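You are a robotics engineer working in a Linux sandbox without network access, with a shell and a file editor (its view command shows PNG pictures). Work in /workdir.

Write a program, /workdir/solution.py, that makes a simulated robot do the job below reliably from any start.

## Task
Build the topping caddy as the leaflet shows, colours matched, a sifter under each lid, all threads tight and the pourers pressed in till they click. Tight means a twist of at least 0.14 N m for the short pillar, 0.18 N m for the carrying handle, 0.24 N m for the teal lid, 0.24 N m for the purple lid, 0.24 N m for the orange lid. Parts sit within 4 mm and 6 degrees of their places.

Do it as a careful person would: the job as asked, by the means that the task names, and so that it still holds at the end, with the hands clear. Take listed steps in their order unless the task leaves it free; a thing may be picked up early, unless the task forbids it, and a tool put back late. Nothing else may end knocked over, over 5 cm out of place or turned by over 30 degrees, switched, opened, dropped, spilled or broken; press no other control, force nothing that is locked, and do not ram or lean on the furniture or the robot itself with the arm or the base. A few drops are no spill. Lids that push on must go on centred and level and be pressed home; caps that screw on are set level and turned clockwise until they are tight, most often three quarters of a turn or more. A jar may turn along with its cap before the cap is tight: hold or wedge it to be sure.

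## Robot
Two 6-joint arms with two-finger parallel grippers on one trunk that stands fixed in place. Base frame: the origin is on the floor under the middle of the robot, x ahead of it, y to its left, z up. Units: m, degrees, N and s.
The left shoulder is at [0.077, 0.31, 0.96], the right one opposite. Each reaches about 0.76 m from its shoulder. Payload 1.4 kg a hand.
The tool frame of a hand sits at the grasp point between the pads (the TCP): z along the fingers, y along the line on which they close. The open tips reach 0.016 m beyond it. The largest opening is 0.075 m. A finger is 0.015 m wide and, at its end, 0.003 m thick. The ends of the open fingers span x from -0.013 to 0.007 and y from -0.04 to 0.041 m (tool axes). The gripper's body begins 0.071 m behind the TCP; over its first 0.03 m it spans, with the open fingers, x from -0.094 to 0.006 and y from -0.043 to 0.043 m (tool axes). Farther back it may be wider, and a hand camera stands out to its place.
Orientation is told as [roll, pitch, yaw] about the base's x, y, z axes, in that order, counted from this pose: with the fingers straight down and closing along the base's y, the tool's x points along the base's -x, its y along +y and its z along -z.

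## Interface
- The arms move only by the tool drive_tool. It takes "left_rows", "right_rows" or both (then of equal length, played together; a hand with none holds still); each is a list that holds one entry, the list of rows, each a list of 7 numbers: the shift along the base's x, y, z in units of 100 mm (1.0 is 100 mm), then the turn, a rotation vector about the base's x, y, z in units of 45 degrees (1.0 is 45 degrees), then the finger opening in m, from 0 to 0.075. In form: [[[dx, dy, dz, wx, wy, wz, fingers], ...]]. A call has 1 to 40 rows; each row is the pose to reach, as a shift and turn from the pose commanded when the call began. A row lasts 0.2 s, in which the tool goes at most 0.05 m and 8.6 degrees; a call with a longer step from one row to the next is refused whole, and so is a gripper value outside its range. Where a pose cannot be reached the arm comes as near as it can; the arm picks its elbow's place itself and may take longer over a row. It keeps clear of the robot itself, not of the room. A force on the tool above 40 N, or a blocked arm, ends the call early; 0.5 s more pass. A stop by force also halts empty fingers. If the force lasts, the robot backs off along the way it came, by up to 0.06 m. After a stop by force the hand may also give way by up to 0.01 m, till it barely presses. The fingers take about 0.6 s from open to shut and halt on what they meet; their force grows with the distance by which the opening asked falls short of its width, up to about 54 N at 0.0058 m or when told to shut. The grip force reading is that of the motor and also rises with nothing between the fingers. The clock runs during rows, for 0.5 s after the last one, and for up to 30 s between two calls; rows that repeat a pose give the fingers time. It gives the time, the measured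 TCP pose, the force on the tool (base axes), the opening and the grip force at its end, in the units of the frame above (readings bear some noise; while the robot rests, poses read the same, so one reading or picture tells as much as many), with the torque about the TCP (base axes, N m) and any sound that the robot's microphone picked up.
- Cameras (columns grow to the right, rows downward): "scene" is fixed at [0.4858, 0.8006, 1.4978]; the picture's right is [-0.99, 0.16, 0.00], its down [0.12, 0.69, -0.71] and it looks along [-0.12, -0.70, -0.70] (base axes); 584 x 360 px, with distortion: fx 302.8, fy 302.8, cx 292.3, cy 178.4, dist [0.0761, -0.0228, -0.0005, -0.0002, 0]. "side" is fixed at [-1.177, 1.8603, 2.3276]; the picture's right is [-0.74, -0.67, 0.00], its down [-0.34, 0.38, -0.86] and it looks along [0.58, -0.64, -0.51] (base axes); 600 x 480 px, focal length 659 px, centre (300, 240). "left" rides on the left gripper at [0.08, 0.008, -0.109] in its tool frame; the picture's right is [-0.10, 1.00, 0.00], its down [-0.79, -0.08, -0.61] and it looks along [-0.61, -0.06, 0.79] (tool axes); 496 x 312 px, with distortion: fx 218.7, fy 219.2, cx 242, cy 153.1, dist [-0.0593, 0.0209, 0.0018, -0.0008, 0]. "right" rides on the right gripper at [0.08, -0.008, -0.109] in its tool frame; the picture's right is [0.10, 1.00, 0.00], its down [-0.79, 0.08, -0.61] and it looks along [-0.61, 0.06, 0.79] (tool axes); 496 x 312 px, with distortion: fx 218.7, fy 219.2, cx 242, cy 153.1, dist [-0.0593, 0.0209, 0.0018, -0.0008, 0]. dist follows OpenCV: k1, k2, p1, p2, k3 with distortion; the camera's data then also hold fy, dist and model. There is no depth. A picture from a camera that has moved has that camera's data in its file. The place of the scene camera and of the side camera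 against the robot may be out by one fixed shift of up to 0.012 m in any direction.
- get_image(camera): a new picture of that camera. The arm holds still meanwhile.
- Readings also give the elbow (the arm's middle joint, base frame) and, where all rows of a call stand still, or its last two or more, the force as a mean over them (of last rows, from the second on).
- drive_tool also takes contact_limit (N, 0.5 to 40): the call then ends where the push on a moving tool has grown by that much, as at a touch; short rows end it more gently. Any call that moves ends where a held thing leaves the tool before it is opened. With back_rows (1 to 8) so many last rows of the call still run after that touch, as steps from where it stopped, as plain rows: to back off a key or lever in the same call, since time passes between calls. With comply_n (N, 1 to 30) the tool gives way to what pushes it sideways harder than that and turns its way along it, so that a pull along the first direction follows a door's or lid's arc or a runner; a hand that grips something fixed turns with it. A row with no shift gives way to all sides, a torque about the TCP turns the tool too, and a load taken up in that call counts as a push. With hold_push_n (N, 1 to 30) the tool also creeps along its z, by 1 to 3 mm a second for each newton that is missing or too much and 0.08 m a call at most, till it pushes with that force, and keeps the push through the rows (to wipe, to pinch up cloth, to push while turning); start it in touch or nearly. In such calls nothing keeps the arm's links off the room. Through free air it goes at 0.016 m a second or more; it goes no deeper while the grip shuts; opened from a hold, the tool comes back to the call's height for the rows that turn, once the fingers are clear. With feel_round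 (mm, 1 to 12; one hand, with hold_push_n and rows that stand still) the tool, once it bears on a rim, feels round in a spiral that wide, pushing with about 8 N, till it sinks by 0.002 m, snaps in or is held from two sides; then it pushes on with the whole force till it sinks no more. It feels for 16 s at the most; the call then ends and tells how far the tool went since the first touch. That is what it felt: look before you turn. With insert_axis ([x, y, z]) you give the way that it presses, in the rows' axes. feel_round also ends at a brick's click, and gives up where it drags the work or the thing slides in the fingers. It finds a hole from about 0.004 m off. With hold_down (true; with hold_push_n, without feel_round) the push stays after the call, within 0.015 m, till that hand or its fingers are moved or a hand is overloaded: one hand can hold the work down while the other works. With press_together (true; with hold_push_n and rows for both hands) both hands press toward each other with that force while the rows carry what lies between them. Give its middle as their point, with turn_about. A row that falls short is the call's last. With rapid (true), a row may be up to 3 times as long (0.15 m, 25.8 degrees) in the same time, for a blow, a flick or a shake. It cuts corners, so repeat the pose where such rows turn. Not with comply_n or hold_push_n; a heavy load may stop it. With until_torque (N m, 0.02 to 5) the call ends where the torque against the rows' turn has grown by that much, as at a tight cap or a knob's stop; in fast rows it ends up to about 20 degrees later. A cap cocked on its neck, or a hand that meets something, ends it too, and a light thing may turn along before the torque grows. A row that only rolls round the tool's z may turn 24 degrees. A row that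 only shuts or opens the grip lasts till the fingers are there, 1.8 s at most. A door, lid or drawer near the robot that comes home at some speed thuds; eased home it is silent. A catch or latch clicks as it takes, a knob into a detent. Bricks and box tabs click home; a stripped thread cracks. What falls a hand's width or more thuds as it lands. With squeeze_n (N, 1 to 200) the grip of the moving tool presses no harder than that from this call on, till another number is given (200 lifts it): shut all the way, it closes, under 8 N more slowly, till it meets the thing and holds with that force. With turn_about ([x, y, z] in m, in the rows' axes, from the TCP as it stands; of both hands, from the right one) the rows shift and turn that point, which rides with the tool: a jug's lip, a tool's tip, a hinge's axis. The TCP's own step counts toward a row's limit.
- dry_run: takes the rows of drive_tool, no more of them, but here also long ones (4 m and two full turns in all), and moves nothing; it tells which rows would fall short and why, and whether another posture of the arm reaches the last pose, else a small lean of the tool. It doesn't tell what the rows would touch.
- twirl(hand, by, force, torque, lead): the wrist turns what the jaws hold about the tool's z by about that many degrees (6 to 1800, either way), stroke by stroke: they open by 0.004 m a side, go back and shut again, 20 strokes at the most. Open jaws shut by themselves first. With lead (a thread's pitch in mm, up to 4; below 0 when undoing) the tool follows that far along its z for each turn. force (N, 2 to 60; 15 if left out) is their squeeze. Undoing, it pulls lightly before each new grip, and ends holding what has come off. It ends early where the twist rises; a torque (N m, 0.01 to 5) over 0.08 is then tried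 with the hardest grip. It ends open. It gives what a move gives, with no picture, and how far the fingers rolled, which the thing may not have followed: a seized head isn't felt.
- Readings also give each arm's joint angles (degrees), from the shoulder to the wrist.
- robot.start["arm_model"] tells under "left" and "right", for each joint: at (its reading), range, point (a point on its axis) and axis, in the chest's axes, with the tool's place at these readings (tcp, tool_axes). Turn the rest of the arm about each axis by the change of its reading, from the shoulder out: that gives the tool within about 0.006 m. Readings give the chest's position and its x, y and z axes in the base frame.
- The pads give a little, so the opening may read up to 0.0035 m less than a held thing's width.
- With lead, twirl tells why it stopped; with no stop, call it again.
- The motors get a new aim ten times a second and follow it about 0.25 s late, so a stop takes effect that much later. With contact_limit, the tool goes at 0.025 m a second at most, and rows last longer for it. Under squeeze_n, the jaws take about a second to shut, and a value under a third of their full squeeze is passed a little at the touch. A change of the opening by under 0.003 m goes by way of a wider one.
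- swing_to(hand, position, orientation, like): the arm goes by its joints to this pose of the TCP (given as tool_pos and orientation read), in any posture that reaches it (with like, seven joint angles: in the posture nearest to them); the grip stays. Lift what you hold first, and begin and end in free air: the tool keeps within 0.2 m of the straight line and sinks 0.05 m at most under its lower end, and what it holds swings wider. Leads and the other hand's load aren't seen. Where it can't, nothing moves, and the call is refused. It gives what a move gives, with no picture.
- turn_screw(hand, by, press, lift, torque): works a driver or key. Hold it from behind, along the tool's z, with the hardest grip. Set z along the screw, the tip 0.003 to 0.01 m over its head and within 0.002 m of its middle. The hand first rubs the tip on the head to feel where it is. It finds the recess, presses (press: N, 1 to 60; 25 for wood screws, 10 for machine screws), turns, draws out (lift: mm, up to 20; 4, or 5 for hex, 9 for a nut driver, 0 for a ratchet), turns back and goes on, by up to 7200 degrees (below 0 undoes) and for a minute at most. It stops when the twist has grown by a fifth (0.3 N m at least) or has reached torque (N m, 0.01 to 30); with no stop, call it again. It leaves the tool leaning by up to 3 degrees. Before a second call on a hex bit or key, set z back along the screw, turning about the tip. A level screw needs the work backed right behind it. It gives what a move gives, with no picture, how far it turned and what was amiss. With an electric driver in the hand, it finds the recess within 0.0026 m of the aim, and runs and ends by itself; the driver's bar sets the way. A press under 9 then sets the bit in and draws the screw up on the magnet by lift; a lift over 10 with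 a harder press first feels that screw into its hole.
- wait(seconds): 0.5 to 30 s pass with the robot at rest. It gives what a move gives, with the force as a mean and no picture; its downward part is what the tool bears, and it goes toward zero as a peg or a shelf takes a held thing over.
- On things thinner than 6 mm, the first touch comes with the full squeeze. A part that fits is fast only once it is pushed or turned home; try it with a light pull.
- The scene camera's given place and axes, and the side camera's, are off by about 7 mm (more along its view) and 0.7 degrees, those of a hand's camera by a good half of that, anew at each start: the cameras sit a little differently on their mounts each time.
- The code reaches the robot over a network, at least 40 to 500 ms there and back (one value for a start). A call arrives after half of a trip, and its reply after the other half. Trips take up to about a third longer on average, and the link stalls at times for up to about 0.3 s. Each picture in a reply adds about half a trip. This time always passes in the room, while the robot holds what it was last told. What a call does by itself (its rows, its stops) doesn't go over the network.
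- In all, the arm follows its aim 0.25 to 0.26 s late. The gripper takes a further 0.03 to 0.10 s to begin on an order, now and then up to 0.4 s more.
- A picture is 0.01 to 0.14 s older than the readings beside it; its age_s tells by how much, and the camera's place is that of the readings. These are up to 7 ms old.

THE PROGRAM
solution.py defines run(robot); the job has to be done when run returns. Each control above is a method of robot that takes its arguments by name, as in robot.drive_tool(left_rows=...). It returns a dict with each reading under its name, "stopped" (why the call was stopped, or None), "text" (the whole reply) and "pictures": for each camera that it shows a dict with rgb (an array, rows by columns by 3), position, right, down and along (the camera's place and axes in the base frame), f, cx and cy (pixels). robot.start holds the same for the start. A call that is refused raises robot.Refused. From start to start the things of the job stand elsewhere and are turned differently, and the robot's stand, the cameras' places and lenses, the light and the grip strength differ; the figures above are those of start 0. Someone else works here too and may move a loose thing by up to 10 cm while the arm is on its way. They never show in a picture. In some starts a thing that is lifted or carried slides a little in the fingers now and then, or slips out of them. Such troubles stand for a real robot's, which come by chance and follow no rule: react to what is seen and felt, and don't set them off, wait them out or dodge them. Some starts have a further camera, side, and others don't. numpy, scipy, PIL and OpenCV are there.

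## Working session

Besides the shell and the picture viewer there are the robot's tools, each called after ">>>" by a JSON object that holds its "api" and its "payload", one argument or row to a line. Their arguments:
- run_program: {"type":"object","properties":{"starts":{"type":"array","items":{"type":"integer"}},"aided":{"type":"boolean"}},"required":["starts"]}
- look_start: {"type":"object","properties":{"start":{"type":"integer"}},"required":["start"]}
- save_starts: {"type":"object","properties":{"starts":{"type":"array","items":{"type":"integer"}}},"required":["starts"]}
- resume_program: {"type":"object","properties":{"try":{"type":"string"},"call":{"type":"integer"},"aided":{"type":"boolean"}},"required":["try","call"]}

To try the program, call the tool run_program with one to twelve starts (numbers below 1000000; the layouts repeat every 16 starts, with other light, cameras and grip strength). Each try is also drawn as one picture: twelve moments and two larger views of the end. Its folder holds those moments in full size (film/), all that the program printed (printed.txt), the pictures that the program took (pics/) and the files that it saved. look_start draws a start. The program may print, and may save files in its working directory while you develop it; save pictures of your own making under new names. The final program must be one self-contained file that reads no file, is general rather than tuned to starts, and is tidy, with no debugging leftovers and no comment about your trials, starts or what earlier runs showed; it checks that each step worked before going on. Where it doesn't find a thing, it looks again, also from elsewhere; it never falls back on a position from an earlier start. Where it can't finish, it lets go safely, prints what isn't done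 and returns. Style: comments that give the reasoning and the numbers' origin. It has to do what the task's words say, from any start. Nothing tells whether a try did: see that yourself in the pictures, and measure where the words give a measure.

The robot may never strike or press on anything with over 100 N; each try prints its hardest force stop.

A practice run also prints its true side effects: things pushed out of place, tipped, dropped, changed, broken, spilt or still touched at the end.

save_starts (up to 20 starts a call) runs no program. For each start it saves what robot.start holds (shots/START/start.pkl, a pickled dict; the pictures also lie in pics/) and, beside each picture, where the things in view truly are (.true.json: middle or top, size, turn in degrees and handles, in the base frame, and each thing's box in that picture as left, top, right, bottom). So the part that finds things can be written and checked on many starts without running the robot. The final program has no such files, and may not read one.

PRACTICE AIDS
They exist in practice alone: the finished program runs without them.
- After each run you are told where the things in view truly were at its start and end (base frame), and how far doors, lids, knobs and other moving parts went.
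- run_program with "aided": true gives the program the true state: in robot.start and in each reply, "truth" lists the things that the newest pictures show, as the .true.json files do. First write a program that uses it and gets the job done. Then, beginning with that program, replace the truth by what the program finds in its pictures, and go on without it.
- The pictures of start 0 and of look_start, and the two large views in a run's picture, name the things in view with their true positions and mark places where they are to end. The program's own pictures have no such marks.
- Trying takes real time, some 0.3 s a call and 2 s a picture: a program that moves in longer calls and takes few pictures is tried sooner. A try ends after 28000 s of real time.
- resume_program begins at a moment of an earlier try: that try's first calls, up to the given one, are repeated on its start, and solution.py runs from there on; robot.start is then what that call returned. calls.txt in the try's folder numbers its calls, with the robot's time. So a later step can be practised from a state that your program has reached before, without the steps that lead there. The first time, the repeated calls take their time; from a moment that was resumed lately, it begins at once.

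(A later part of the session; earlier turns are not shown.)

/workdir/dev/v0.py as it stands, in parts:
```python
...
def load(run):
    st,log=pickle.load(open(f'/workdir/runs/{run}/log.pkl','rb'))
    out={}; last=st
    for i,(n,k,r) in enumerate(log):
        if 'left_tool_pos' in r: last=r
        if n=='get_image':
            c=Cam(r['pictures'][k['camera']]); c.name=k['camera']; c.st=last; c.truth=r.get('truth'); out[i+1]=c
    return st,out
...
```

```bash
cd /workdir; grep -h "lowered to 0.0" runs/036*/log.txt | wc -l; for f in runs/036*/log.txt; do echo $f; awk '/\] plan /{p=$3" "$4" "$6" h"$8" l"$10} /lowered to/{ if (p ~ /cruet|shaker/) {s[p]=s[p] " " $4":"gensub(/.*lowered to [0-9.]+ \[ *([-0-9.]+) +([-0-9.]+) +([-0-9.]+) *\].*/,"\\3","g",$0)}} END{for(k in s) print "   ",k,s[k]}' $f | sort | cut -c1-220; done
```

```text
245
runs/036_start41/log.txt
    green cruet right h82 l30  35.2:33.8 23.5:21.3 11.7:9.5 0.0:0.3
    orange shaker right h68 l60  35.2:32.1 23.5:19.3 11.7:8.7 0.0:0.4
    orange shaker right h94 l30  35.2:31.6 23.5:20.4 11.7:7.9 0.0:-1.1
    purple shaker left h68 l60  35.2:31.7 23.5:18.6 11.7:8.9 0.0:0.7
    purple shaker left h94 l45  35.2:41.4 35.2:33.5 23.5:20.6 11.7:8.8 0.0:7.9 0.0:1.4
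    red cruet right h127 l52  35.2:35.2 23.5:19.9 11.7:10.8 0.0:0.4
    teal shaker left h68 l45  35.2:33. 23.5:20.7 11.7:9.5 0.0:0.2
    teal shaker left h94 l30  35.2:32. 23.5:20.8 11.7:8.2 0.0:-0.4
    yellow cruet right h82 l38  35.2:32.8 23.5:22.1 11.7:9.7 0.0:1.3
runs/036_start42/log.txt
    green cruet right h127 l38  35.2:31.8 23.5:21.1 11.7:11.1 0.0:0.8
    orange shaker left h94 l30  35.2:33.8 23.5:20.6 11.7:10.4 0.0:-0.4
    orange shaker right h68 l60  35.2:31.8 23.5:20.4 11.7:7.8 0.0:-0.5
    purple shaker left h68 l60  35.2:33.8 23.5:21. 11.7:9.7 0.0:-0.4
    purple shaker left h94 l45  35.2:30.9 23.5:18.9 11.7:8.4 0.0:5.9 0.0:6.2 0.0:-0.2
    red cruet right h127 l52  35.2:32.9 23.5:18.8 11.7:9.3 0.0:1.2
    teal shaker left h68 l60  35.2:29.1 23.5:19.1 11.7:7.4 0.0:1.4
    teal shaker left h94 l30  35.2:34.1 23.5:21.9 11.7:10.3 0.0:-0.2
    yellow cruet right h82 l38  35.2:33.4 23.5:21. 11.7:9.9 0.0:0.8
runs/036_start43/log.txt
    green cruet right h127 l38  35.2:41.1 35.2:33.8 23.5:21.7 11.7:12.2 0.0:8.1 0.0:1.8
    orange shaker right h68 l60  35.2:31.3 23.5:19.7 11.7:6.6 0.0:0.2
    orange shaker right h94 l30  35.2:33.1 23.5:21.7 11.7:8.9 0.0:-1.
    purple shaker left h68 l60  35.2:32.6 23.5:20.7 11.7:8.6 0.0:0.4
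    purple shaker left h94 l45  35.2:39.1 35.2:31.9 23.5:20.1 11.7:9.3 0.0:-0.3
    red cruet right h127 l68  35.2:31.8 23.5:20.6 11.7:7.2 0.0:0.6
    teal shaker left h68 l60  35.2:30.5 23.5:19.3 11.7:7.8 0.0:0.1
    teal shaker left h94 l30  35.2:34.1 23.5:21.5 11.7:9.8 0.0:-0.1
    yellow cruet right h82 l52  35.2:41.5 35.2:35.7 23.5:20.7 11.7:11.5 0.0:12.8 0.0:11. 0.0:11.4 35.2:37.8 35.2:31.6 23.5:19.3 11.7:8.6 0.0:7.2 0.0:4.7 0.0:1.8
runs/036_start44/log.txt
    green cruet right h127 l38  35.2:31.1 23.5:21. 11.7:10.6 0.0:0.6
    orange shaker left h94 l30  35.2:34.8 23.5:22.5 11.7:11.4 0.0:-0.1
    orange shaker right h68 l60  35.2:32.6 23.5:20.5 11.7:9.8 0.0:6.8 0.0:5.3 0.0:3.8 35.2:34.2 23.5:22.6 11.7:9.4 0.0:0.1
    purple shaker left h68 l60  35.2:31.2 23.5:21. 11.7:9.1 0.0:0.6
    purple shaker left h94 l52  35.2:32.2 23.5:20.9 11.7:9.1 0.0:-1.2
    red cruet right h127 l68  35.2:33.8 23.5:20.9 11.7:8.6 0.0:1.1
    teal shaker left h68 l60  35.2:40. 35.2:35.8 23.5:19.8 11.7:10.1 0.0:0.2
    teal shaker left h94 l30  35.2:32.8 23.5:20.7 11.7:9.1 0.0:-0.4
    yellow cruet right h127 l52  35.2:33.2 23.5:19.6 11.7:9.4 0.0:4.2 0.0:2.8 0.0:0.1
runs/036_start45/log.txt
    green cruet right h127 l45  35.2:42.8 35.2:35.8 23.5:22.3 11.7:11.8 0.0:1.5
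    orange shaker left h68 l52  35.2:32.2 23.5:20.3 11.7:9.4 0.0:0.5
    orange shaker right h94 l38  35.2:34.7 23.5:21.9 11.7:10.6 0.0:0.1
    purple shaker left h68 l52  35.2:32.4 23.5:20.6 11.7:8.9 0.0:0.9
    purple shaker left h94 l45  35.2:32.6 23.5:20. 11.7:9.4 0.0:-0.4
    red cruet right h127 l45  35.2:42. 35.2:42.9 35.2:39.6 35.2:42.7 35.2:42.9 35.2:43.1 35.2:43.6 35.2:43.6 35.2:43.7 35.2:43.2 35.2:43.8 35.2:43.8
    red cruet right h127 l75  35.2:42.7 35.2:42.9 35.2:32.8 23.5:16.9 11.7:10.8 0.0:10. 0.0:1.1
    teal shaker left h68 l52  35.2:32.3 23.5:20.7 11.7:9.8 0.0:0.6
    teal shaker left h94 l38  35.2:42.5 35.2:43. 35.2:43. 35.2:43.7 35.2:44.5 35.2:44. 35.2:32.9 23.5:19.8 11.7:9.2 0.0:1.3
    yellow cruet right h82 l45  35.2:40.6 35.2:35. 23.5:20.9 11.7:11.3 0.0:1.3
runs/036_start46/log.txt
    green cruet right h127 l60  35.2:34.1 23.5:24.4 11.7:12.8 0.0:2.1
    red cruet right h127 l52  35.2:30.8 23.5:20.3 11.7:10. 0.0:1.5
runs/036_start47/log.txt
    green cruet right h127 l75  35.2:40.5 35.2:29.8 23.5:20.5 11.7:9.7 0.0:2.9 0.0:0.5
    orange shaker left h94 l30  35.2:32.1 23.5:19. 11.7:9.4 0.0:0.2
    orange shaker right h68 l60  35.2:30.7 23.5:19. 11.7:8.2 0.0:-0.1
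    purple shaker left h68 l60  35.2:32.5 23.5:20.6 11.7:9.5 0.0:0.9
    purple shaker left h94 l45  35.2:41.4 35.2:34.6 23.5:19.6 11.7:9.3 0.0:8.8 0.0:2.8 0.0:-0.5
    red cruet right h127 l60  35.2:34.1 23.5:17.2 11.7:10.5 0.0:1.1
    teal shaker left h68 l60  35.2:31.6 23.5:19.5 11.7:7.9 0.0:0.2
    teal shaker left h94 l30  35.2:32. 23.5:19.3 11.7:8.4 0.0:0.2
    yellow cruet right h82 l30  35.2:33.9 23.5:21.3 11.7:9.1 0.0:1.4
runs/036_start48/log.txt
    green cruet right h127 l75  35.2:32.4 23.5:16.5 11.7:8.7 0.0:2.1
    orange shaker left h94 l30  35.2:33.2 23.5:20.9 11.7:9.1 0.0:0.4
    orange shaker right h68 l60  35.2:33.3 23.5:21.6 11.7:9.1 0.0:0.4
    purple shaker left h68 l60  35.2:31.2 23.5:19.3 11.7:7.9 0.0:0.8
    purple shaker left h94 l45  35.2:41.6 35.2:35. 23.5:20.7 11.7:9.9 0.0:8.7 0.0:2.5 0.0:-0.6
    red cruet right h127 l60  35.2:33.9 23.5:20.6 11.7:9.2 0.0:0.4
    teal shaker left h68 l60  35.2:32.5 23.5:20. 11.7:8.9 0.0:9. 0.0:9.3 0.0:6.6 35.2:32.2 23.5:19.5 11.7:8.8 0.0:1.
    teal shaker left h94 l38  35.2:33.2 23.5:21.7 11.7:9.4 0.0:-0.2
    yellow cruet right h82 l38  35.2:32.3 23.5:21. 11.7:8.4 0.0:1.4
runs/036_start49/log.txt
    green cruet right h127 l38  35.2:33.8 23.5:21.9 11.7:11.4 0.0:0.7
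    orange shaker right h68 l60  35.2:31.5 23.5:19.9 11.7:8.6 0.0:0.1
    orange shaker right h94 l30  35.2:32.1 23.5:20.9 11.7:9.5 0.0:-0.9
    purple shaker left h68 l60  35.2:33.1 23.5:21.5 11.7:11.4 0.0:10.4 0.0:7.5 0.0:4.7 35.2:32.2 23.5:21.7 11.7:9.3 0.0:0.
    purple shaker left h94 l45  35.2:41.8 35.2:41.8 35.2:32.3 23.5:18.9 11.7:10. 0.0:9. 0.0:2.4 0.0:0.1
    red cruet right h127 l52  35.2:35.6 23.5:19.8 11.7:9.7 0.0:0.7
    teal shaker left h68 l60  35.2:37.9 35.2:32.9 23.5:20.8 11.7:8.3 0.0:6.6 0.0:2.9 0.0:1.3
    teal shaker left h94 l30  35.2:30.6 23.5:19.5 11.7:8.3 0.0:-0.1
    yellow cruet right h127 l52  35.2:31. 23.5:19.8 11.7:8.2 0.0:-0.1
runs/036_start50/log.txt
    green cruet right h127 l38  35.2:34.1 23.5:23. 11.7:11. 0.0:0.7
    orange shaker right h68 l60  35.2:33.2 23.5:20.4 11.7:9. 0.0:0.
    orange shaker right h94 l30  35.2:31.3 23.5:18.8 11.7:8.9 0.0:-0.5
    purple shaker left h68 l60  35.2:32.3 23.5:20.2 11.7:8.7 0.0:0.1
    purple shaker left h94 l45  35.2:39.5 35.2:32.3 23.5:21.7 11.7:8.6 0.0:-0.4
    red cruet right h127 l75  35.2:40.4 35.2:32.5 23.5:19.3 11.7:11.5 0.0:8.7 0.0:1.6
    teal shaker left h68 l60  35.2:31.5 23.5:19.6 11.7:9.1 0.0:0.6
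    teal shaker left h94 l38  35.2:31.9 23.5:20.7 11.7:8.7 0.0:0.7
    yellow cruet right h127 l38  35.2:43.5 35.2:38.6 35.2:31.7 23.5:18.9 11.7:9.4 0.0:9.3 0.0:6.6 0.0:2.9 35.2:32.4 23.5:20.5 11.7:9.9 0.0:0.1
runs/036_start51/log.txt
    green cruet right h127 l60  35.2:37.4 23.5:25. 11.7:11.1 0.0:4.3 0.0:0.8
    orange shaker left h94 l30  35.2:32.1 23.5:20.9 11.7:7.3 0.0:-0.3
    orange shaker right h68 l60  35.2:32.9 23.5:20.4 11.7:8.5 0.0:0.2
    purple shaker left h68 l60  35.2:32.8 23.5:20.9 11.7:9.4 0.0:1.8
    purple shaker left h94 l45  35.2:41. 35.2:32.7 23.5:18.5 11.7:9.2 0.0:8. 0.0:0.6
    red cruet right h127 l60  35.2:31.9 23.5:18.7 11.7:8.6 0.0:0.8
    teal shaker left h68 l60  35.2:31.9 23.5:19.1 11.7:8.7 0.0:0.8
    teal shaker left h94 l30  35.2:33.4 23.5:22.5 11.7:9.5 0.0:0.5
    yellow cruet right h82 l38  35.2:32.3 23.5:19.3 11.7:11.1 0.0:4.8 0.0:1.8
runs/036_start52/log.txt
    green cruet right h82 l30  35.2:30. 23.5:18.7 11.7:7.2 0.0:0.8
    red cruet right h127 l60  35.2:31.7 23.5:20. 11.7:8.6 0.0:0.7
    yellow cruet right h127 l52  35.2:33.2 23.5:21.2 11.7:11.3 0.0:11.3 0.0:10.8 0.0:9.7 35.2:43.2 35.2:43.5 35.2:36.1 23.5:19.9 11.7:12.6 0.0:12.7 0.0:13. 0.0:12. 35.2:42.7 35.2:43. 35.2:43. 35.2:32.7 23.5:20.1 11.7:12.
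```

```bash
cd /workdir; for s in 45 50 44 41 52; do echo == $s; sed -n '/plan handle/,/DONE handle/p' runs/036_start$s/log.txt | grep -E "twist|STOP|DONE" | cut -c1-150 | tail -14; done; for f in runs/036*/log.txt; do grep -E "DONE (plate|handle)" $f | cut -c1-140; done
```

```text
== 45
[218]    stroke 91 -0.11 [-1.3, -1.7, -0.6] STOP [443  59 879] 14.0 0 [442  59 801] -112.0 0
     twist 0.15 85.4 [443  58 879] 8.0 0 [443  59 801] -112.0 0
     twist 0.24 78.6 [445  55 879] 1.0 0 [444  55 801] -114.0 0
     twist 0.32 71.4 [447  49 879] -6.0 0 [447  49 801] -118.0 0
     twist 0.3 65.8 [448  42 879] -12.0 0 [447  42 801] -122.0 0
     twist 0.26 60.4 [448  35 879] -17.0 0 [447  35 801] -127.0 0
     twist 0.31 53.4 [447  30 879] -24.0 0 [446  30 801] -130.0 0
     twist 0.35 48.2 [446  24 879] -29.0 0 [446  24 801] -134.0 0
     twist 0.36 43.1 [445  17 879] -34.0 0 [445  18 801] -139.0 0
[230] DONE handle [0. 0. 0.] [445  17 879] -34.0 0 [445  17 801] -139.0 0 [445  17 757] -135.0 0 wall 762 cpu 18
== 50
[226]    stroke 87 -0.12 [-2.3, -1.3, -0.1] STOP [427  24 879] -17.0 0 [426  24 801] -103.0 0
     twist 0.22 82.0 [425  24 880] -22.0 1 [426  24 802] -103.0 1
     twist 0.27 76.7 [425  22 881] -27.0 1 [426  22 803] -104.0 1
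     twist 0.24 70.2 [422  18 879] -33.0 0 [422  18 801] -108.0 0
     twist 0.27 64.7 [419  14 879] -38.0 0 [419  14 801] -111.0 0
     twist 0.28 58.9 [417  12 879] -44.0 0 [417  12 801] -114.0 0
     twist 0.32 55.8 [415  10 879] -46.0 0 [414  10 801] -116.0 0
     twist 0.39 53.0 [413   8 879] -49.0 0 [412   8 801] -117.0 0
     twist 0.4 49.5 [412   5 879] -52.0 0 [412   5 801] -120.0 0
     twist 0.42 46.1 [411   2 879] -55.0 0 [410   2 801] -122.0 0
[239] DONE handle [0. 0. 0.] [411   2 879] -55.0 0 [410   2 801] -122.0 0 [411   2 757] -122.0 0 wall 783 cpu 21
== 44
[273]    stroke 96 -0.06 [-1.8, -1.1, -0.5] STOP [378 -42 879] -47.0 0 [379 -42 801] -103.0 0
     twist 0.15 91.5 [377 -42 879] -51.0 0 [378 -42 801] -103.0 0
     twist 0.22 86.7 [376 -42 880] -56.0 1 [378 -42 802] -103.0 1
     twist 0.3 82.1 [373 -44 879] -60.0 1 [374 -44 801] -105.0 1
     twist 0.31 78.9 [369 -46 879] -63.0 0 [370 -46 801] -107.0 0
     twist 0.33 75.9 [368 -47 879] -64.0 1 [370 -46 801] -107.0 1
     twist 0.4 73.1 [364 -48 879] -66.0 1 [367 -47 801] -108.0 1
     twist 0.34 69.6 [360 -49 879] -70.0 1 [362 -49 801] -111.0 1
[284] DONE handle [0. 0. 0.] [362 -49 879] -70.0 0 [363 -49 801] -111.0 0 [362 -49 757] -111.0 0 wall 885 cpu 27
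== 41
[223]    stroke 89 -0.09 [-1.2, -0.8, -1.8] STOP [440 -15 879] -14.0 0 [440 -16 801] -106.0 0
     twist 0.24 85.0 [440 -15 879] -18.0 0 [440 -16 801] -106.0 0
     twist 0.32 80.5 [440 -14 879] -22.0 0 [440 -15 801] -107.0 0
     twist 0.3 78.0 [439 -13 879] -25.0 0 [439 -14 801] -107.0 0
     twist 0.34 76.0 [439 -12 879] -27.0 0 [438 -13 801] -108.0 0
     twist 0.34 73.7 [438 -11 879] -29.0 0 [438 -12 801] -109.0 0
     twist 0.34 71.6 [438 -10 879] -31.0 0 [437 -11 801] -109.0 0
[233] DONE handle [0.  0.1 0. ] [437 -11 879] -31.0 0 [438 -11 801] -109.0 0 [437 -11 757] -109.0 0 wall 847 cpu 18
== 52
[219]    stroke 90 -0.05 [-0.7, 0.2, -2.1] STOP [427 -15 879] -33.0 0 [427 -15 801] -106.0 0
     twist 0.18 84.5 [427 -15 879] -39.0 0 [427 -15 801] -106.0 0
     twist 0.18 78.8 [427 -15 879] -44.0 0 [427 -15 801] -106.0 0
     twist 0.35 73.8 [427 -15 879] -49.0 0 [427 -15 801] -106.0 0
     twist 0.36 70.1 [427 -15 879] -52.0 0 [427 -15 801] -106.0 0
     twist 0.41 66.9 [427 -15 879] -55.0 0 [427 -15 801] -106.0 0
     twist 0.49 63.5 [426 -16 879] -57.0 0 [427 -16 801] -107.0 0
[229] DONE handle [-0. -0. -0.] [426 -16 879] -57.0 0 [427 -16 801] -106.0 0 [426 -16 757] -107.0 0 wall 764 cpu 18
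[150] DONE plate [0.3 0.2 0.1] [440 -16 801] -106.0 0 [440 -15 757] -106.0 0 [440 -15 757] -106.0 0 wall 479 cpu 15
[233] DONE handle [0.  0.1 0. ] [437 -11 879] -31.0 0 [438 -11 801] -109.0 0 [437 -11 757] -109.0 0 wall 847 cpu 18
[181] DONE plate [-0.3  0.7  0.1] [433 -26 801] -103.0 0 [432 -26 757] -102.0 0 [432 -26 757] -102.0 0 wall 588 cpu 17
[263] DONE handle [-0.   0.  -0.1] [431 -26 879] -61.0 0 [431 -26 801] -104.0 0 [431 -26 757] -104.0 0 wall 890 cpu 20
[143] DONE plate [-0.2 -0.2 -0.1] [424 -26 801] -103.0 0 [425 -27 757] -104.0 0 [425 -27 757] -104.0 0 wall 432 cpu 15
[221] DONE handle [ 0.  0. -0.] [424 -27 879] -52.0 0 [423 -27 801] -104.0 0 [424 -27 757] -104.0 0 wall 773 cpu 18
[200] DONE plate [-0.   0.4  0.1] [379 -43 801] -102.0 0 [378 -43 757] -102.0 0 [378 -43 757] -102.0 0 wall 577 cpu 24
[284] DONE handle [0. 0. 0.] [362 -49 879] -70.0 0 [363 -49 801] -111.0 0 [362 -49 757] -111.0 0 wall 885 cpu 27
[142] DONE plate [-0.1 -0.1 -0.1] [442  59 801] -108.0 0 [443  59 757] -109.0 0 [443  59 757] -109.0 0 wall 390 cpu 14
[230] DONE handle [0. 0. 0.] [445  17 879] -34.0 0 [445  17 801] -139.0 0 [445  17 757] -135.0 0 wall 762 cpu 18
[145] DONE plate [0.  0.8 0. ] [431 -10 801] -102.0 0 [431 -10 757] -102.0 0 [431 -10 757] -102.0 0 wall 450 cpu 19
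[225] DONE handle [ 0. -0. -0.] [431 -10 879] -35.0 0 [431 -10 801] -103.0 0 [431 -10 757] -103.0 0 wall 805 cpu 22
[157] DONE plate [-0.   0.5  0.1] [420   7 801] -95.0 0 [420   7 757] -95.0 0 [420   7 757] -95.0 0 wall 520 cpu 15
[236] DONE handle [-0. -0. -0.] [418   8 879] -41.0 0 [419   8 801] -96.0 0 [418   8 757] -96.0 0 wall 841 cpu 18
[144] DONE plate [0.3 0.6 0.1] [426 -12 801] -104.0 0 [425 -11 757] -104.0 0 [425 -11 757] -104.0 0 wall 455 cpu 17
[226] DONE handle [-0.  0. -0.] [425 -11 879] -37.0 0 [426 -12 801] -104.0 0 [425 -11 757] -104.0 0 wall 790 cpu 19
[149] DONE plate [0.4 0.6 0.1] [432 -16 801] -106.0 0 [432 -16 757] -106.0 0 [432 -16 757] -106.0 0 wall 493 cpu 15
[229] DONE handle [-0.  0. -0.] [432 -16 879] -48.0 0 [432 -16 801] -107.0 0 [432 -16 757] -106.0 0 wall 887 cpu 18
[152] DONE plate [-0.1 -0.1  0. ] [426  24 801] -103.0 0 [427  24 757] -103.0 0 [427  24 757] -103.0 0 wall 452 cpu 19
[239] DONE handle [0. 0. 0.] [411   2 879] -55.0 0 [410   2 801] -122.0 0 [411   2 757] -122.0 0 wall 783 cpu 21
[159] DONE plate [-0.1  0.5  0.2] [429   6 801] -99.0 0 [428   6 757] -99.0 0 [428   6 757] -99.0 0 wall 462 cpu 15
[241] DONE handle [-0.  0. -0.] [428   6 879] -38.0 0 [428   6 801] -100.0 0 [428   6 757] -100.0 0 wall 814 cpu 17
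[148] DONE plate [-0.3  0.7 -0. ] [428 -16 801] -105.0 0 [427 -15 757] -106.0 0 [427 -15 757] -106.0 0 wall 424 cpu 15
[229] DONE handle [-0. -0. -0.] [426 -16 879] -57.0 0 [427 -16 801] -106.0 0 [426 -16 757] -107.0 0 wall 764 cpu 18
```

```bash
cd /workdir; for f in runs/036*/log.txt; do echo $f; awk '/\] plan /{p=$3" "$4" "$5} /lowered to/{ if (p !~ /cruet|shaker/) {q=gensub(/ [0-9.]+( |$).*/,"","g",p); s[q]=s[q] " " $4":"gensub(/.*lowered to [0-9.]+ \[ *([-0-9.]+) +([-0-9.]+) +([-0-9.]+) *\].*/,"\\3","g",$0)}} END{for(k in s) print "   ",k,s[k]}' $f | sort | awk '{printf "%s |", $0} END{print ""}' | sed 's/  */ /g' | cut -c1-900; done; grep -h "plan .* lid" runs/036*/log.txt | cut -c1-80 | awk '$5<0.6' | head -40
```

```text
runs/036_start41/log.txt
 green pourer 9.0:5.2 | handle 4.0:4. | orange lid 12.8:10.8 3.5:2.7 | pillar 4.0:3.8 | plate 23.3:20.9 11.7:9.3 0.0:-0. | purple lid 12.8:9.6 3.5:2.4 | red pourer 9.0:5.4 | sifter 0.0:2.8 0.0:2.6 0.0:2.3 0.0:3. 0.0:2.6 0.0:2.1 0.0:1.4 0.0:1.2 | teal lid 12.8:9.3 3.5:3.4 | yellow pourer 9.0:5.9 |
runs/036_start42/log.txt
 green pourer 9.0:8.4 | handle 4.0:5.1 | orange lid 12.8:9.9 3.5:2.7 | pillar 4.0:8. 4.0:3.2 | plate 23.3:30.7 23.3:24.9 11.7:10.2 0.0:0.4 23.3:18.1 11.7:8.6 0.0:-0.3 | purple lid 12.8:8.5 3.5:2.7 | red pourer 9.0:8. | sifter 0.0:1.7 0.0:1.1 0.0:1.6 | teal lid 12.8:11.3 3.5:8.5 3.5:3.6 | yellow pourer 9.0:7.6 |
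runs/036_start43/log.txt
 green pourer 9.0:9.6 | handle 4.0:4.4 | orange lid 12.8:9.6 3.5:8.8 3.5:4.1 | pillar 4.0:2.9 | plate 23.3:24.2 11.7:11.7 0.0:0.1 | purple lid 12.8:10.7 3.5:2.7 | red pourer 9.0:5.8 | sifter 0.0:0.3 0.0:4.3 0.0:3.6 0.0:3.4 0.0:3.7 0.0:2.7 0.0:2.5 0.0:3.9 0.0:3.1 0.0:3.4 0.0:3.9 0.0:3.2 0.0:3.5 0.0:3.7 0.0:2.8 0.0:2.7 0.0:2.7 0.0:2. 0.0:0.6 | teal lid 12.8:8.7 3.5:8.4 3.5:7.9 3.5:2.6 | yellow pourer 9.0:7. |
runs/036_start44/log.txt
 green pourer 9.0:5.9 | handle 4.0:3.9 | orange lid 12.8:9. 3.5:2.1 | pillar 4.0:1.3 | plate 23.3:23.2 11.7:9.6 0.0:0.4 | purple lid 12.8:9.4 3.5:2.4 | red pourer 9.0:6.6 | sifter 0.0:1. 0.0:1.6 0.0:1.8 | teal lid 12.8:9.9 3.5:8.4 3.5:8.7 3.5:3.2 | yellow pourer 9.0:5.8 |
runs/036_start45/log.txt
 green pourer 9.0:6.3 | handle 4.0:3.8 | orange lid 12.8:9.4 3.5:2.2 | pillar 4.0:3.6 | plate 23.3:22.4 11.7:9.6 0.0:0.3 | purple lid 12.8:9.8 3.5:3. | red pourer 9.0:6. | sifter 0.0:2.4 0.0:2.1 0.0:0.4 0.0:1.6 | teal lid 12.8:9.7 3.5:2.7 | yellow pourer 9.0:6.7 |
runs/036_start46/log.txt
 handle 4.0:3.3 | pillar 4.0:2.7 | plate 23.3:21. 11.7:8.4 0.0:-0.3 |
runs/036_start47/log.txt
 green pourer 9.0:8.1 | handle 4.0:3.6 | orange lid 12.8:10. 3.5:3.4 | pillar 4.0:3.5 | plate 23.3:31.3 23.3:26.7 23.3:22.4 11.7:10.4 0.0:0.2 | purple lid 12.8:10.2 3.5:2.4 | red pourer 9.0:2.9 | sifter 0.0:1.4 0.0:3.6 0.0:3. 0.0:3. 0.0:3.1 0.0:2.8 0.0:2.8 0.0:3.2 0.0:2.2 0.0:2.2 0.0:3.6 0.0:2.7 0.0:2.9 0.0:2.2 0.0:1.6 0.0:3.2 0.0:2.4 0.0:2.3 0.0:2.4 0.0:2.1 | teal lid 12.8:7.8 3.5:3. | yellow pourer 9.0:6.4 |
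runs/036_start48/log.txt
 green pourer 9.0:6.4 | handle 4.0:4.7 | orange lid 12.8:10.3 3.5:9.2 3.5:3.6 | pillar 4.0:2.7 | plate 23.3:30.9 23.3:25.8 23.3:20.8 11.7:9.9 0.0:0.3 | purple lid 12.8:11.2 3.5:2.1 | red pourer 9.0:11.4 9.0:6.6 | sifter 0.0:-0.1 0.0:0.6 0.0:1.5 | teal lid 12.8:10.4 3.5:2.9 | yellow pourer 9.0:7.7 |
runs/036_start49/log.txt
 green pourer 9.0:4.4 | handle 4.0:3.9 | orange lid 12.8:9.3 3.5:2.7 | pillar 4.0:3.6 | plate 23.3:21.2 11.7:8.9 0.0:-0.5 | purple lid 12.8:10.7 3.5:2.7 | red pourer 9.0:6.3 | sifter 0.0:1.4 0.0:1.3 0.0:0.9 | teal lid 12.8:8.6 3.5:3.2 | yellow pourer 9.0:7.9 |
runs/036_start50/log.txt
 green pourer 9.0:5.4 | handle 4.0:3.6 | orange lid 12.8:10.2 3.5:2.3 | pillar 4.0:2.9 | plate 23.3:20.3 11.7:10.2 0.0:-0.4 | purple lid 12.8:10.7 3.5:2.8 | red pourer 9.0:5.7 | sifter 0.0:0.9 0.0:1.2 0.0:0.9 | teal lid 12.8:10.8 3.5:2.8 | yellow pourer 9.0:7.1 |
runs/036_start51/log.txt
 green pourer 9.0:8.4 | handle 4.0:3.8 | orange lid 12.8:9.4 3.5:3.1 | pillar 4.0:3.7 | plate 23.3:19.8 11.7:7.9 0.0:0.1 | purple lid 12.8:8.7 3.5:2.7 | red pourer 9.0:7.8 | sifter 0.0:3. 0.0:2.2 0.0:2.3 0.0:2.5 0.0:2.1 0.0:3.7 0.0:3.2 0.0:3. 0.0:3.4 0.0:3. 0.0:2.9 0.0:3.3 0.0:2.9 0.0:3.2 0.0:2.9 0.0:2.2 0.0:2.2 0.0:2.7 0.0:2.4 0.0:2.4 0.0:3. 0.0:2.2 0.0:2.2 0.0:2.4 0.0:2.1 0.0:0.7 | teal lid 12.8:10.2 3.5:3. | yellow pourer 9.0:7.7 |
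runs/036_start52/log.txt
 handle 4.0:4.2 | pillar 4.0:3.9 | plate 23.3:30.5 23.3:24.8 11.7:8.6 0.0:-0.3 |
[496] plan purple lid 0.59 right h 14 lean 45 head -73 -> 13
[550] plan purple lid 0.20 right h 14 lean 0 head -66 -> 162
[558] plan purple lid 0.40 right h 14 lean 0 head -117 -> 145
[683] plan orange lid 0.00
[683] plan orange lid 0.00
[683] plan orange lid 0.00
[683] plan orange lid 0.42 left h 14 lean 30 head -49 -> -54
[683] plan orange lid 0.00
[683] plan orange lid 0.00
[683] plan orange lid 0.00
[683] plan orange lid 0.56 right h 14 lean 45 head 51 -> 125
[683] plan orange lid 0.00
[683] plan orange lid 0.00
[683] plan orange lid 0.00
[683] plan orange lid 0.00
[683] plan orange lid 0.00
[683] plan orange lid 0.00
[683] plan orange lid 0.00
[545] plan purple lid 0.12 right h 14 lean 0 head -7 -> 158
[668] plan orange lid 0.00
[668] plan orange lid 0.00
[668] plan orange lid 0.02 left h 14 lean 22 head -15 -> -53
[668] plan orange lid 0.00
[668] plan orange lid 0.20 left h 14 lean 0 head -11 -> -98
[668] plan orange lid 0.00
[668] plan orange lid 0.27 right h 14 lean 0 head -12 -> 158
[668] plan orange lid 0.00
[668] plan orange lid 0.02 left h 14 lean 22 head -19 -> -53
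[668] plan orange lid 0.00
[668] plan orange lid 0.17 left h 14 lean 0 head 63 -> -98
[668] plan orange lid 0.00
[668] plan orange lid 0.20 left h 14 lean 0 head -19 -> -98
[668] plan orange lid 0.00
[668] plan orange lid 0.09 left h 14 lean 15 head -11 -> -53
[668] plan orange lid 0.00
[668] plan orange lid 0.28 right h 14 lean 0 head 19 -> 158
[668] plan orange lid 0.00
[668] plan orange lid 0.20 left h 14 lean 0 head 6 -> -98
[668] plan orange lid 0.00
[668] plan orange lid 0.23 right h 14 lean 0 head 138 -> 158
```

```bash
cd /workdir; python3 - <<'EOF'
import re,glob
for f in sorted(glob.glob('/workdir/runs/036*/log.txt')):
    for l in open(f):
        m=re.match(r'\[(\d+)\]    see (.) (.*?) (\d+)/(\d+) s ([\d.]+) \[(.*)\]',l)
        if m and float(m.group(6))>=5 and int(m.group(4))>0.72*int(m.group(5)) and int(m.group(4))>20: print(f.split('/')[3][-2:],re.sub(' +',' ',l.strip()))
EOF
cat dev/virt.py; python3 -c "
import pickle;s=pickle.load(open('/workdir/shots/0/start.pkl','rb'));print(s['arm_model']['left']['range'],s['arm_model']['right']['range'])"
```

```text
43 [38] see l handle 37/37 s 5.3 [-3.5 -3.1 -0.4 -0.2 0.6 0.1]
43 [573] see r red cruet 30/41 s 7.2 [ 12.6 -5.8 3.5 0.9 0.1 -10.1]
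44 [52] see l teal lid 51/51 s 5.2 [-3.6 1.7 2.3 0.8 -0.5 -1.1]
44 [161] see l plate 332/369 s 5.2 [ 0. 1.2 0.4 0.9 0.1 -10. ]
44 [162] see l plate 330/369 s 5.0 [ 0. 1.2 0.4 0.9 0.1 -10. ]
44 [164] see r plate 303/310 s 5.2 [ 1.4 2.3 0.8 1.2 -0.1 -10. ]
44 [167] see l plate 353/369 s 5.1 [ -0.3 1.2 0.4 0.8 -0. -10. ]
44 [168] see l plate 353/369 s 5.0 [ -0.3 1.2 0.3 0.8 -0. -10. ]
44 [284] see r plate 153/163 s 8.3 [-14.5 -7.1 -0.4 -0.3 0.4 -8.3]
44 [307] see r plate 277/314 s 5.1 [-15.2 -7.8 -0.5 -0.1 0.3 -8.6]
44 [307] see r handle 89/101 s 5.2 [-13.8 -5.6 -4. -0.1 0.1 -0. ]
44 [468] see r orange shaker 94/106 s 5.0 [-2.1 -5.3 1. -5.3 2. -1.8]
44 [669] see r purple shaker 88/100 s 5.7 [ 1.9 -2.8 -0. -5.9 -1.2 4.7]
45 [117] see l base 485/506 s 7.4 [ 1.1 -1. -0.5 -0.6 -0.4 -14.5]
45 [272] see l red cruet 69/69 s 6.0 [-3. 6.1 1.1 1.9 0.5 -0.6]
45 [294] see l red cruet 81/85 s 6.4 [-2.8 6.2 -0.3 1.4 0.8 2.6]
45 [303] see l red cruet 77/83 s 6.4 [-2.2 6.4 -0.7 1.4 0.6 1.8]
45 [723] see r plate 142/170 s 10.0 [ 0.1 0.3 0.2 -0.2 0.1 2. ]
45 [725] see r plate 96/118 s 7.9 [ 1.2 -0.5 -0.5 -0.3 -0.2 1.7]
45 [907] see l orange shaker 36/45 s 6.7 [ 3.9 -5. 0.3 -0. 2.1 1.1]
45 [909] see r purple shaker 80/89 s 5.8 [-3.7 -3.9 1.4 0.6 0.6 1.2]
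45 [909] see r handle 79/92 s 5.0 [-1. -2.9 -0.3 0.2 -0. 1.1]
45 [917] see l plate 110/134 s 10.2 [ 1. -3.8 0.6 0.1 0. 4.8]
45 [917] see l orange shaker 37/46 s 6.0 [ 3.3 -6.2 -0.3 -0.5 1.6 1.1]
50 [239] see r handle 98/106 s 11.8 [-10.5 -15.3 -3.1 1.6 -1.1 -0.8]
52 [295] see l red cruet 37/45 s 7.8 [-2.5 -8.5 0.9 0.4 -0.5 -1.1]
52 [295] see l handle 92/96 s 7.1 [-4.9 -4.4 0.7 -0.1 0.1 -1.1]
52 [322] see r handle 127/137 s 6.3 [-4.1 -0.1 0.2 -0. -0.3 -1. ]
52 [324] see l red cruet 35/35 s 5.0 [-2. -2.3 0.9 0.4 -0.2 -0.2]
52 [347] see r plate 253/273 s 13.1 [ 0.1 0.4 0.4 -0.1 0.2 3.7]
52 [349] see r plate 225/261 s 14.1 [ 0.5 0.3 0.3 -0.2 -0.1 3.7]
52 [355] see r plate 257/277 s 14.3 [ 0.1 0.5 0.3 -0.1 -0.2 3.9]
52 [358] see l plate 195/201 s 13.8 [ 0.4 -0.3 0. -0.1 0.2 3.5]
52 [358] see l green cruet 36/45 s 5.2 [-0.4 1.1 -1.9 -1.5 0.6 0.4]
52 [360] see l plate 187/245 s 11.3 [ 0.1 -1.6 -1.3 -0.4 0.6 2.8]
52 [371] see r plate 302/311 s 15.5 [ 0.4 -0.2 0.6 -0.1 -0.1 3.8]
52 [373] see r plate 274/291 s 15.5 [ 0.1 0.4 0.4 -0. -0.2 3.9]
52 [387] see l plate 154/174 s 12.3 [ 1.8 0.5 -1.6 -0.4 0.3 3.1]
52 [387] see l green cruet 50/52 s 6.7 [-1. 2.2 -0.7 -2.1 0.3 0.8]
52 [398] see r green cruet 32/43 s 5.3 [ 1.3 1.1 -2.1 -1.8 0.1 0.6]
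52 [400] see r plate 278/290 s 15.0 [-0.1 -0.1 0.5 -0.1 -0.3 3.6]
52 [402] see r plate 179/195 s 11.2 [ 0.6 -0.7 0.1 -0.1 -0.4 2.7]
52 [404] see r plate 186/222 s 10.1 [-0.4 -1.6 0.7 -0.4 -0.5 2.5]
52 [416] see l plate 303/312 s 14.2 [ 0.4 -0.3 0.3 0. 0. 3.4]
52 [418] see l plate 105/130 s 7.1 [ 1.3 -2.5 -0.9 -0.3 0.6 1.5]
52 [429] see r plate 298/306 s 14.4 [ 0.7 -0.4 0.5 -0. -0.2 3.3]
52 [431] see r plate 198/216 s 13.2 [ 0.3 -0.4 0.7 -0.2 -0.3 3. ]
52 [445] see l plate 157/178 s 11.1 [ 2.2 -0.6 -1.2 -0.5 0.1 2.6]
52 [447] see l plate 170/181 s 11.7 [ 0.4 -1.3 0.1 -0.6 0.1 2.6]
52 [458] see r plate 168/190 s 10.4 [ 0.8 -1.7 1.1 -0.2 -0.5 2.3]
52 [464] see r plate 165/197 s 8.3 [-1. 3.4 -1.1 0.3 -0.6 1.9]
52 [474] see l plate 186/198 s 10.8 [ 0. -1.5 -0.6 0. 0.4 2.6]
52 [485] see r plate 145/169 s 10.0 [ 4.7 -2.2 -1.8 -0.5 -0.2 1.8]
52 [487] see r plate 213/258 s 11.5 [-0.7 0.3 -0.5 -0. -0.3 2.5]
52 [489] see r plate 203/219 s 13.3 [ 0.2 0.3 0.7 -0.3 -0.3 2.8]
52 [500] see r plate 254/264 s 12.1 [ 0.9 -0.1 0.3 -0.1 0.1 3. ]
52 [502] see r plate 231/246 s 13.4 [ 0.8 0.1 0.3 -0.1 -0.1 3.1]
52 [504] see r plate 174/184 s 12.3 [ 0.7 -0.7 0.7 -0.1 -0.4 2.9]
52 [509] see l plate 292/301 s 12.7 [ 0.4 -1. -0.3 0.1 0.1 2.9]
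52 [511] see l plate 206/249 s 10.8 [ 0.1 -1.8 -0.8 -0.2 0.3 2.5]
52 [522] see r plate 282/283 s 13.9 [ 0.9 -0.4 0.3 0. -0.3 3. ]
52 [524] see r plate 272/291 s 14.2 [ 0.2 -0.3 0.5 0. -0.1 3.2]
52 [538] see l plate 173/180 s 12.2 [ 1.8 0.2 -0.7 -0.4 0.1 2.8]
52 [549] see r plate 144/168 s 9.6 [ 4.5 -2.1 -1.6 -0.5 -0.2 1.8]
52 [551] see r plate 253/265 s 13.7 [ 0.4 -0.1 0.2 -0. -0.2 3. ]
52 [553] see r plate 177/197 s 10.2 [ 0.6 -0.8 0.3 -0.2 -0.4 2.3]
52 [555] see r plate 189/221 s 9.6 [ 0.2 -1.6 0.4 -0.3 -0.4 2.2]
52 [567] see l plate 305/311 s 14.2 [ 0.4 -0.9 -0.3 0. 0. 3.2]
52 [569] see l plate 103/128 s 6.4 [ 1.2 -2.1 -0.3 -0.3 0.4 1.3]
52 [578] see r plate 174/185 s 11.7 [ 2.5 -1.5 -1.2 -0.6 -0.1 2.3]
52 [580] see r plate 256/278 s 13.1 [ 0.8 -0.1 0.3 -0. -0.1 2.7]
52 [582] see r plate 204/217 s 12.4 [ 0.2 -0.2 0.8 -0.3 -0.3 2.5]
52 [596] see l plate 161/182 s 10.8 [ 1.9 0.1 -1.5 -0.4 0.2 2.2]
52 [598] see l plate 167/177 s 11.2 [ 0.3 -0.7 0.3 -0.5 0.1 2.2]
52 [607] see r plate 175/189 s 11.6 [ 2.6 -0.9 -1.1 -0.5 -0.1 2.3]
52 [609] see r plate 169/191 s 8.8 [ 0.7 -1.9 0.8 -0.3 -0.6 1.7]
52 [611] see r plate 96/123 s 5.8 [ 1.1 -1.5 0.3 -0.2 -0.7 0.9]
52 [615] see r plate 168/195 s 7.4 [-1. 3.1 -1.3 0.3 -0.6 1.5]
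52 [625] see l plate 197/203 s 10.5 [ 0.2 -1.1 -0.6 0.1 0.3 2.3]
52 [636] see r plate 151/172 s 9.2 [ 4.3 -2.1 -2. -0.4 -0.1 1.5]
52 [638] see r plate 206/255 s 10.3 [-0.6 0.1 -0.2 -0. -0.4 2.1]
52 [640] see r plate 191/212 s 12.3 [ 0.1 0.5 0.8 -0.3 -0.4 2.4]
52 [651] see r plate 247/264 s 11.2 [ 1.1 0.2 0. -0.2 0.1 2.7]
52 [653] see r plate 226/246 s 12.7 [ 0.9 0.5 -0.2 -0. -0.2 2.8]
52 [655] see r plate 171/180 s 11.7 [ 0.9 -0.4 0.6 -0.1 -0.3 2.6]
52 [660] see l plate 292/304 s 12.3 [ 0.5 -0.8 -0.2 0.1 0.1 2.7]
52 [662] see l plate 218/254 s 10.3 [ 0.4 -1.6 -1.1 -0.2 0.3 2.2]
52 [673] see r plate 279/280 s 13.4 [ 0.9 -0.3 0.1 -0. -0.3 2.7]
52 [675] see r plate 263/277 s 13.5 [ 0.5 0.1 0.2 0.1 -0.2 2.9]
52 [689] see l plate 174/183 s 11.9 [ 1.5 -0.2 -0.9 -0.4 0. 2.6]
52 [691] see l plate 163/175 s 10.3 [ 0.2 -1.1 -0.3 -0.4 0.2 2.1]
52 [700] see r plate 175/192 s 11.4 [ 2.4 -1.3 -1.2 -0.6 -0.1 2.3]
52 [702] see r plate 271/284 s 13.6 [ 0.2 -0.1 0.5 -0. -0.3 2.8]
52 [704] see r plate 179/195 s 9.6 [ 0.6 -0.9 0.2 -0.2 -0.4 2. ]
52 [706] see r plate 192/218 s 9.6 [ 0.4 -0.4 -0.1 -0.2 -0.3 2.1]
52 [718] see l plate 302/308 s 13.6 [ 0.7 -0.3 -0. 0. 0.1 2.9]
52 [720] see l plate 109/135 s 6.5 [ 1.1 -2.3 -1. -0.3 0.5 1.2]
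52 [729] see r plate 146/181 s 9.4 [ 4.1 -1.2 -1.7 -0.4 -0.2 1.6]
52 [731] see r plate 255/278 s 13.6 [ 0.7 0. 0.1 -0.1 -0.2 2.8]
52 [733] see r plate 202/221 s 12.6 [ 0.2 -0.2 0.7 -0.3 -0.3 2.5]
52 [747] see l plate 176/179 s 12.6 [ 1.4 0.1 -1.1 -0.4 0. 2.6]
52 [749] see l plate 173/184 s 11.3 [ 0.4 -0.8 0.4 -0.4 0.1 2.2]
52 [758] see r plate 148/171 s 8.9 [ 4. -2.1 -1.9 -0.4 -0.1 1.5]
52 [760] see r plate 167/191 s 9.1 [ 0.7 -1.6 0.8 -0.2 -0.6 1.8]
52 [762] see r plate 95/124 s 5.1 [ 1.3 -0.8 -0. -0.2 -0.6 0.8]
52 [766] see r plate 162/193 s 7.3 [-0.6 3.7 -1.4 0.3 -0.5 1.5]
52 [776] see l plate 189/203 s 10.5 [ 0.2 -1.1 -0.7 0.1 0.4 2.2]
52 [787] see r plate 174/188 s 11.4 [ 2.3 -0.9 -1.2 -0.5 -0.1 2.2]
52 [789] see r plate 207/254 s 10.2 [-0.6 0.5 -0.4 0. -0.4 2. ]
52 [791] see r plate 186/208 s 12.4 [-0.1 0.5 0.9 -0.3 -0.4 2.4]
52 [802] see r plate 249/264 s 10.9 [ 1.1 -0.1 0. -0. 0.1 2.5]
52 [804] see r plate 224/243 s 12.0 [ 0.8 0.2 -0.1 -0. -0.1 2.6]
52 [806] see r plate 168/176 s 11.4 [ 0.6 -0.2 0.5 -0. -0.4 2.5]
52 [811] see l plate 297/307 s 12.3 [ 0.4 -0.7 -0.3 0. 0.1 2.6]
52 [813] see l plate 203/255 s 10.5 [-0.4 -0.8 -0.5 -0.2 0.3 2.2]
52 [822] see r plate 173/190 s 10.7 [ 1.8 -0.9 -1.1 -0.5 -0.1 2.2]
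52 [824] see r plate 281/286 s 13.2 [ 0.7 -0.1 0.1 0. -0.3 2.6]
52 [826] see r plate 264/280 s 13.5 [ 0.2 -0.1 0.3 0.1 -0.1 2.8]
52 [840] see l plate 176/183 s 11.6 [ 0.9 0. -1.6 -0.3 0.1 2.4]
52 [842] see l plate 155/171 s 10.0 [-0.3 -0.7 -0.4 -0.3 0.2 1.9]
52 [851] see r plate 176/188 s 11.1 [ 1.9 -0.9 -1.4 -0.5 -0.1 2.2]
52 [853] see r plate 254/267 s 13.0 [ 0.3 0.1 0.3 -0. -0.3 2.6]
52 [855] see r plate 179/196 s 9.0 [ 0.6 -0.8 -0. -0.2 -0.4 1.8]
52 [857] see r plate 189/217 s 9.5 [ 0.1 -0.6 -0.1 -0.2 -0.3 2.1]
52 [869] see l plate 305/309 s 13.1 [ 0.6 -0.3 0.2 0.1 0.1 2.7]
52 [871] see l plate 111/133 s 5.9 [ 1. -2.1 -0.6 -0.3 0.5 1. ]
52 [880] see r plate 178/188 s 11.2 [ 2.2 -0.7 -0.9 -0.5 -0.1 2.2]
52 [882] see r plate 252/277 s 13.1 [ 0.8 -0.2 -0. -0. -0.2 2.7]
52 [884] see r plate 192/216 s 12.1 [ 0.3 -0.1 0.7 -0.3 -0.3 2.3]
52 [898] see l plate 170/180 s 12.1 [ 1.2 0.4 -1. -0.4 0.1 2.5]
52 [900] see l plate 167/184 s 10.8 [ 0.8 -0.5 0. -0.5 0.1 2.1]
52 [909] see r plate 176/188 s 11.5 [ 2.1 -0.9 -1.3 -0.5 -0.1 2.2]
52 [911] see r plate 166/194 s 9.4 [ 0.7 -1.6 0.8 -0.2 -0.6 1.8]
52 [917] see r plate 171/205 s 6.6 [-0.9 2.7 -0.9 0.3 -0.4 1.3]
52 [927] see l plate 187/204 s 9.1 [-0.2 -1. -0.7 0.1 0.4 1.8]
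52 [938] see r plate 177/193 s 10.1 [ 1.7 -0.7 -1.4 -0.4 0. 1.9]
52 [940] see r plate 194/248 s 9.4 [-0.9 0.9 -0.8 0.1 -0.3 1.8]
52 [942] see r plate 202/216 s 11.6 [ 0.1 0.6 0.7 -0.2 -0.2 2.1]
52 [953] see r plate 252/263 s 9.4 [ 0.9 -0.1 -0. -0.1 0.2 2.1]
52 [955] see r plate 231/246 s 11.1 [ 0.8 0.6 -0.1 -0. -0.1 2.3]
52 [957] see r plate 171/182 s 10.5 [ 0.5 -0.2 0.5 -0.2 -0.3 2.2]
52 [962] see l plate 298/304 s 10.9 [ 0.3 -0.8 -0.6 -0. 0.1 2.2]
52 [964] see l plate 211/254 s 9.0 [ 0.1 -1.7 -1. -0.2 0.3 1.8]
52 [973] see r plate 178/192 s 9.4 [ 1.8 -0.8 -1. -0.4 0. 1.9]
52 [975] see r plate 279/282 s 11.6 [ 0.7 -0.2 0.2 0. -0.2 2.3]
52 [977] see r plate 263/285 s 11.8 [ 0.2 -0. 0.2 0.1 -0. 2.4]
52 [991] see l plate 183/186 s 10.7 [ 1.1 0.2 -0.8 -0.3 0.1 2.2]
52 [993] see l plate 170/176 s 9.2 [-0.3 -0.9 -0.9 -0.3 0.2 1.7]
52 [1002] see r plate 179/190 s 10.0 [ 1.8 -0.7 -1. -0.4 -0. 1.9]
52 [1004] see r plate 255/269 s 11.8 [ 0.1 0.1 0.5 0. -0.2 2.3]
52 [1006] see r plate 180/194 s 8.3 [ 0.3 -0.6 0.2 -0.1 -0.3 1.7]
52 [1008] see r plate 195/215 s 8.9 [ 0.3 0.2 -0.2 -0.1 -0.2 1.9]
52 [1020] see l plate 307/312 s 12.1 [ 0.6 -0.2 0.3 0.1 0.1 2.4]
52 [1022] see l plate 127/143 s 7.2 [ 0.3 -1.3 -0.5 -0.3 0.4 1.4]
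52 [1031] see r plate 175/187 s 10.1 [ 1.8 -1.1 -1.4 -0.5 0. 1.9]
52 [1033] see r plate 254/278 s 12.0 [ 0.6 0.1 -0.1 -0.1 -0.1 2.4]
52 [1035] see r plate 188/209 s 11.2 [ 0. 0.3 0.6 -0.3 -0.2 2.1]
52 [1049] see l plate 181/185 s 11.5 [ 1. 0.6 -1.2 -0.3 0.1 2.3]
52 [1051] see l plate 169/176 s 10.0 [ 0.3 -0.8 0.2 -0.4 0.1 1.8]
52 [1060] see r plate 174/190 s 10.2 [ 1.8 -0.9 -1.2 -0.5 -0. 1.9]
52 [1062] see r plate 173/191 s 8.2 [ 0.6 -1.6 1.2 -0.1 -0.5 1.5]
52 [1068] see r plate 175/207 s 6.1 [-0.9 1.9 -0.6 0.3 -0.2 1.2]
52 [1078] see l plate 193/200 s 8.7 [-0.2 -1.2 -0.9 0.1 0.3 1.7]
52 [1089] see r plate 179/189 s 9.3 [ 1.6 -0.7 -1.3 -0.5 0.1 1.6]
52 [1091] see r plate 211/254 s 8.4 [-0.5 0.4 -0.3 -0. -0.3 1.6]
52 [1093] see r plate 201/212 s 10.3 [-0.2 0.6 0.9 -0.2 -0.1 1.8]
# virtual execution of the plan on the true layouts
from lib import *
import sys,time
def setup(n):
    s0=pickle.load(open('/workdir/shots/0/start.pkl','rb')); r=Fake(); r.start=s0; b=Job(r); truth=truth_of(n); sift=[t for t in truth if t['name']=='sifter insert']
    f=glob.glob(f'/workdir/runs/028_start{n+16}/ck_survey.pkl') or glob.glob('/workdir/runs/009_start0/ck_survey.pkl'); old=pickle.load(open(f[0],'rb'))
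    off=np.array([t for t in truth if t['name']=='carrying handle'][0]['centre'])-old.handle.world()[:3,3]
    for p,o in zip(b.parts,old.parts):
        c=[t for t in truth if t['name']==TN.get(p.name,p.name)]
        t=c[0] if c else (sift.pop() if 'sifter' in p.name and sift else None)
        if t is None: t=dict(centre=o.world()[:3,3]+off if o.world()[1,3]<0 else [.4,-.33],yaw=0)
        p.local=upright([*t['centre'][:2],p.foot],t['yaw']*DEG)
        p.known=True; p.sightings=3
    b.place_rack(); return b
if __name__=='__main__':
  for n in map(int,sys.argv[1:]):
    b=setup(n); t0=time.time(); out=[]; print(n,end=' ')
    for part,seat,fin,way in b.steps():
        seat=seat(); s,take,give=b.plan(part,seat)
        o='%s%s %.1f'%(part.name[0] if ' ' in part.name else '',part.shape.kind[:3],s)+(' %s%d'%(take.arm.side[0].upper(),take.lean/DEG) if s else ' XXX')
        part.parent,part.local,part.seat=seat.parent,pose(seat.at),seat
        if part is b.pillar:
            W=b.way_to_work(); T=W[-1]; b.base.local=T
        if part.shape.kind=='lid': b.parts=[p for p in b.parts if p is part or p.parent is not part.parent]
        if way and s:
            try:
                M=[]; b.note=lambda w,*a: w=='meeting' and M.append(' M%.1f %s %d %d'%(a[0],(a[1].foot*100).round().astype(int),a[1].heading/DEG,a[1].facing/DEG))
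                b.meeting(give,part); o+=M[0]
            except Trouble as x: o+=str(x)
            s=.1
        if s<.6 or part.shape.kind=='sifter': out.append(o)
    print(' | '.join(out),'%.0fs'%(time.time()-t0),flush=True)
[[-148.0, 173.0], [-88.0, 118.0], [0.0, 0.0], [2.0, 175.0], [-88.0, 88.0], [2.0, 178.0], [-118.0, 118.0]] [[-148.0, 173.0], [-88.0, 118.0], [0.0, 0.0], [2.0, 175.0], [-88.0, 88.0], [2.0, 178.0], [-118.0, 118.0]]
```

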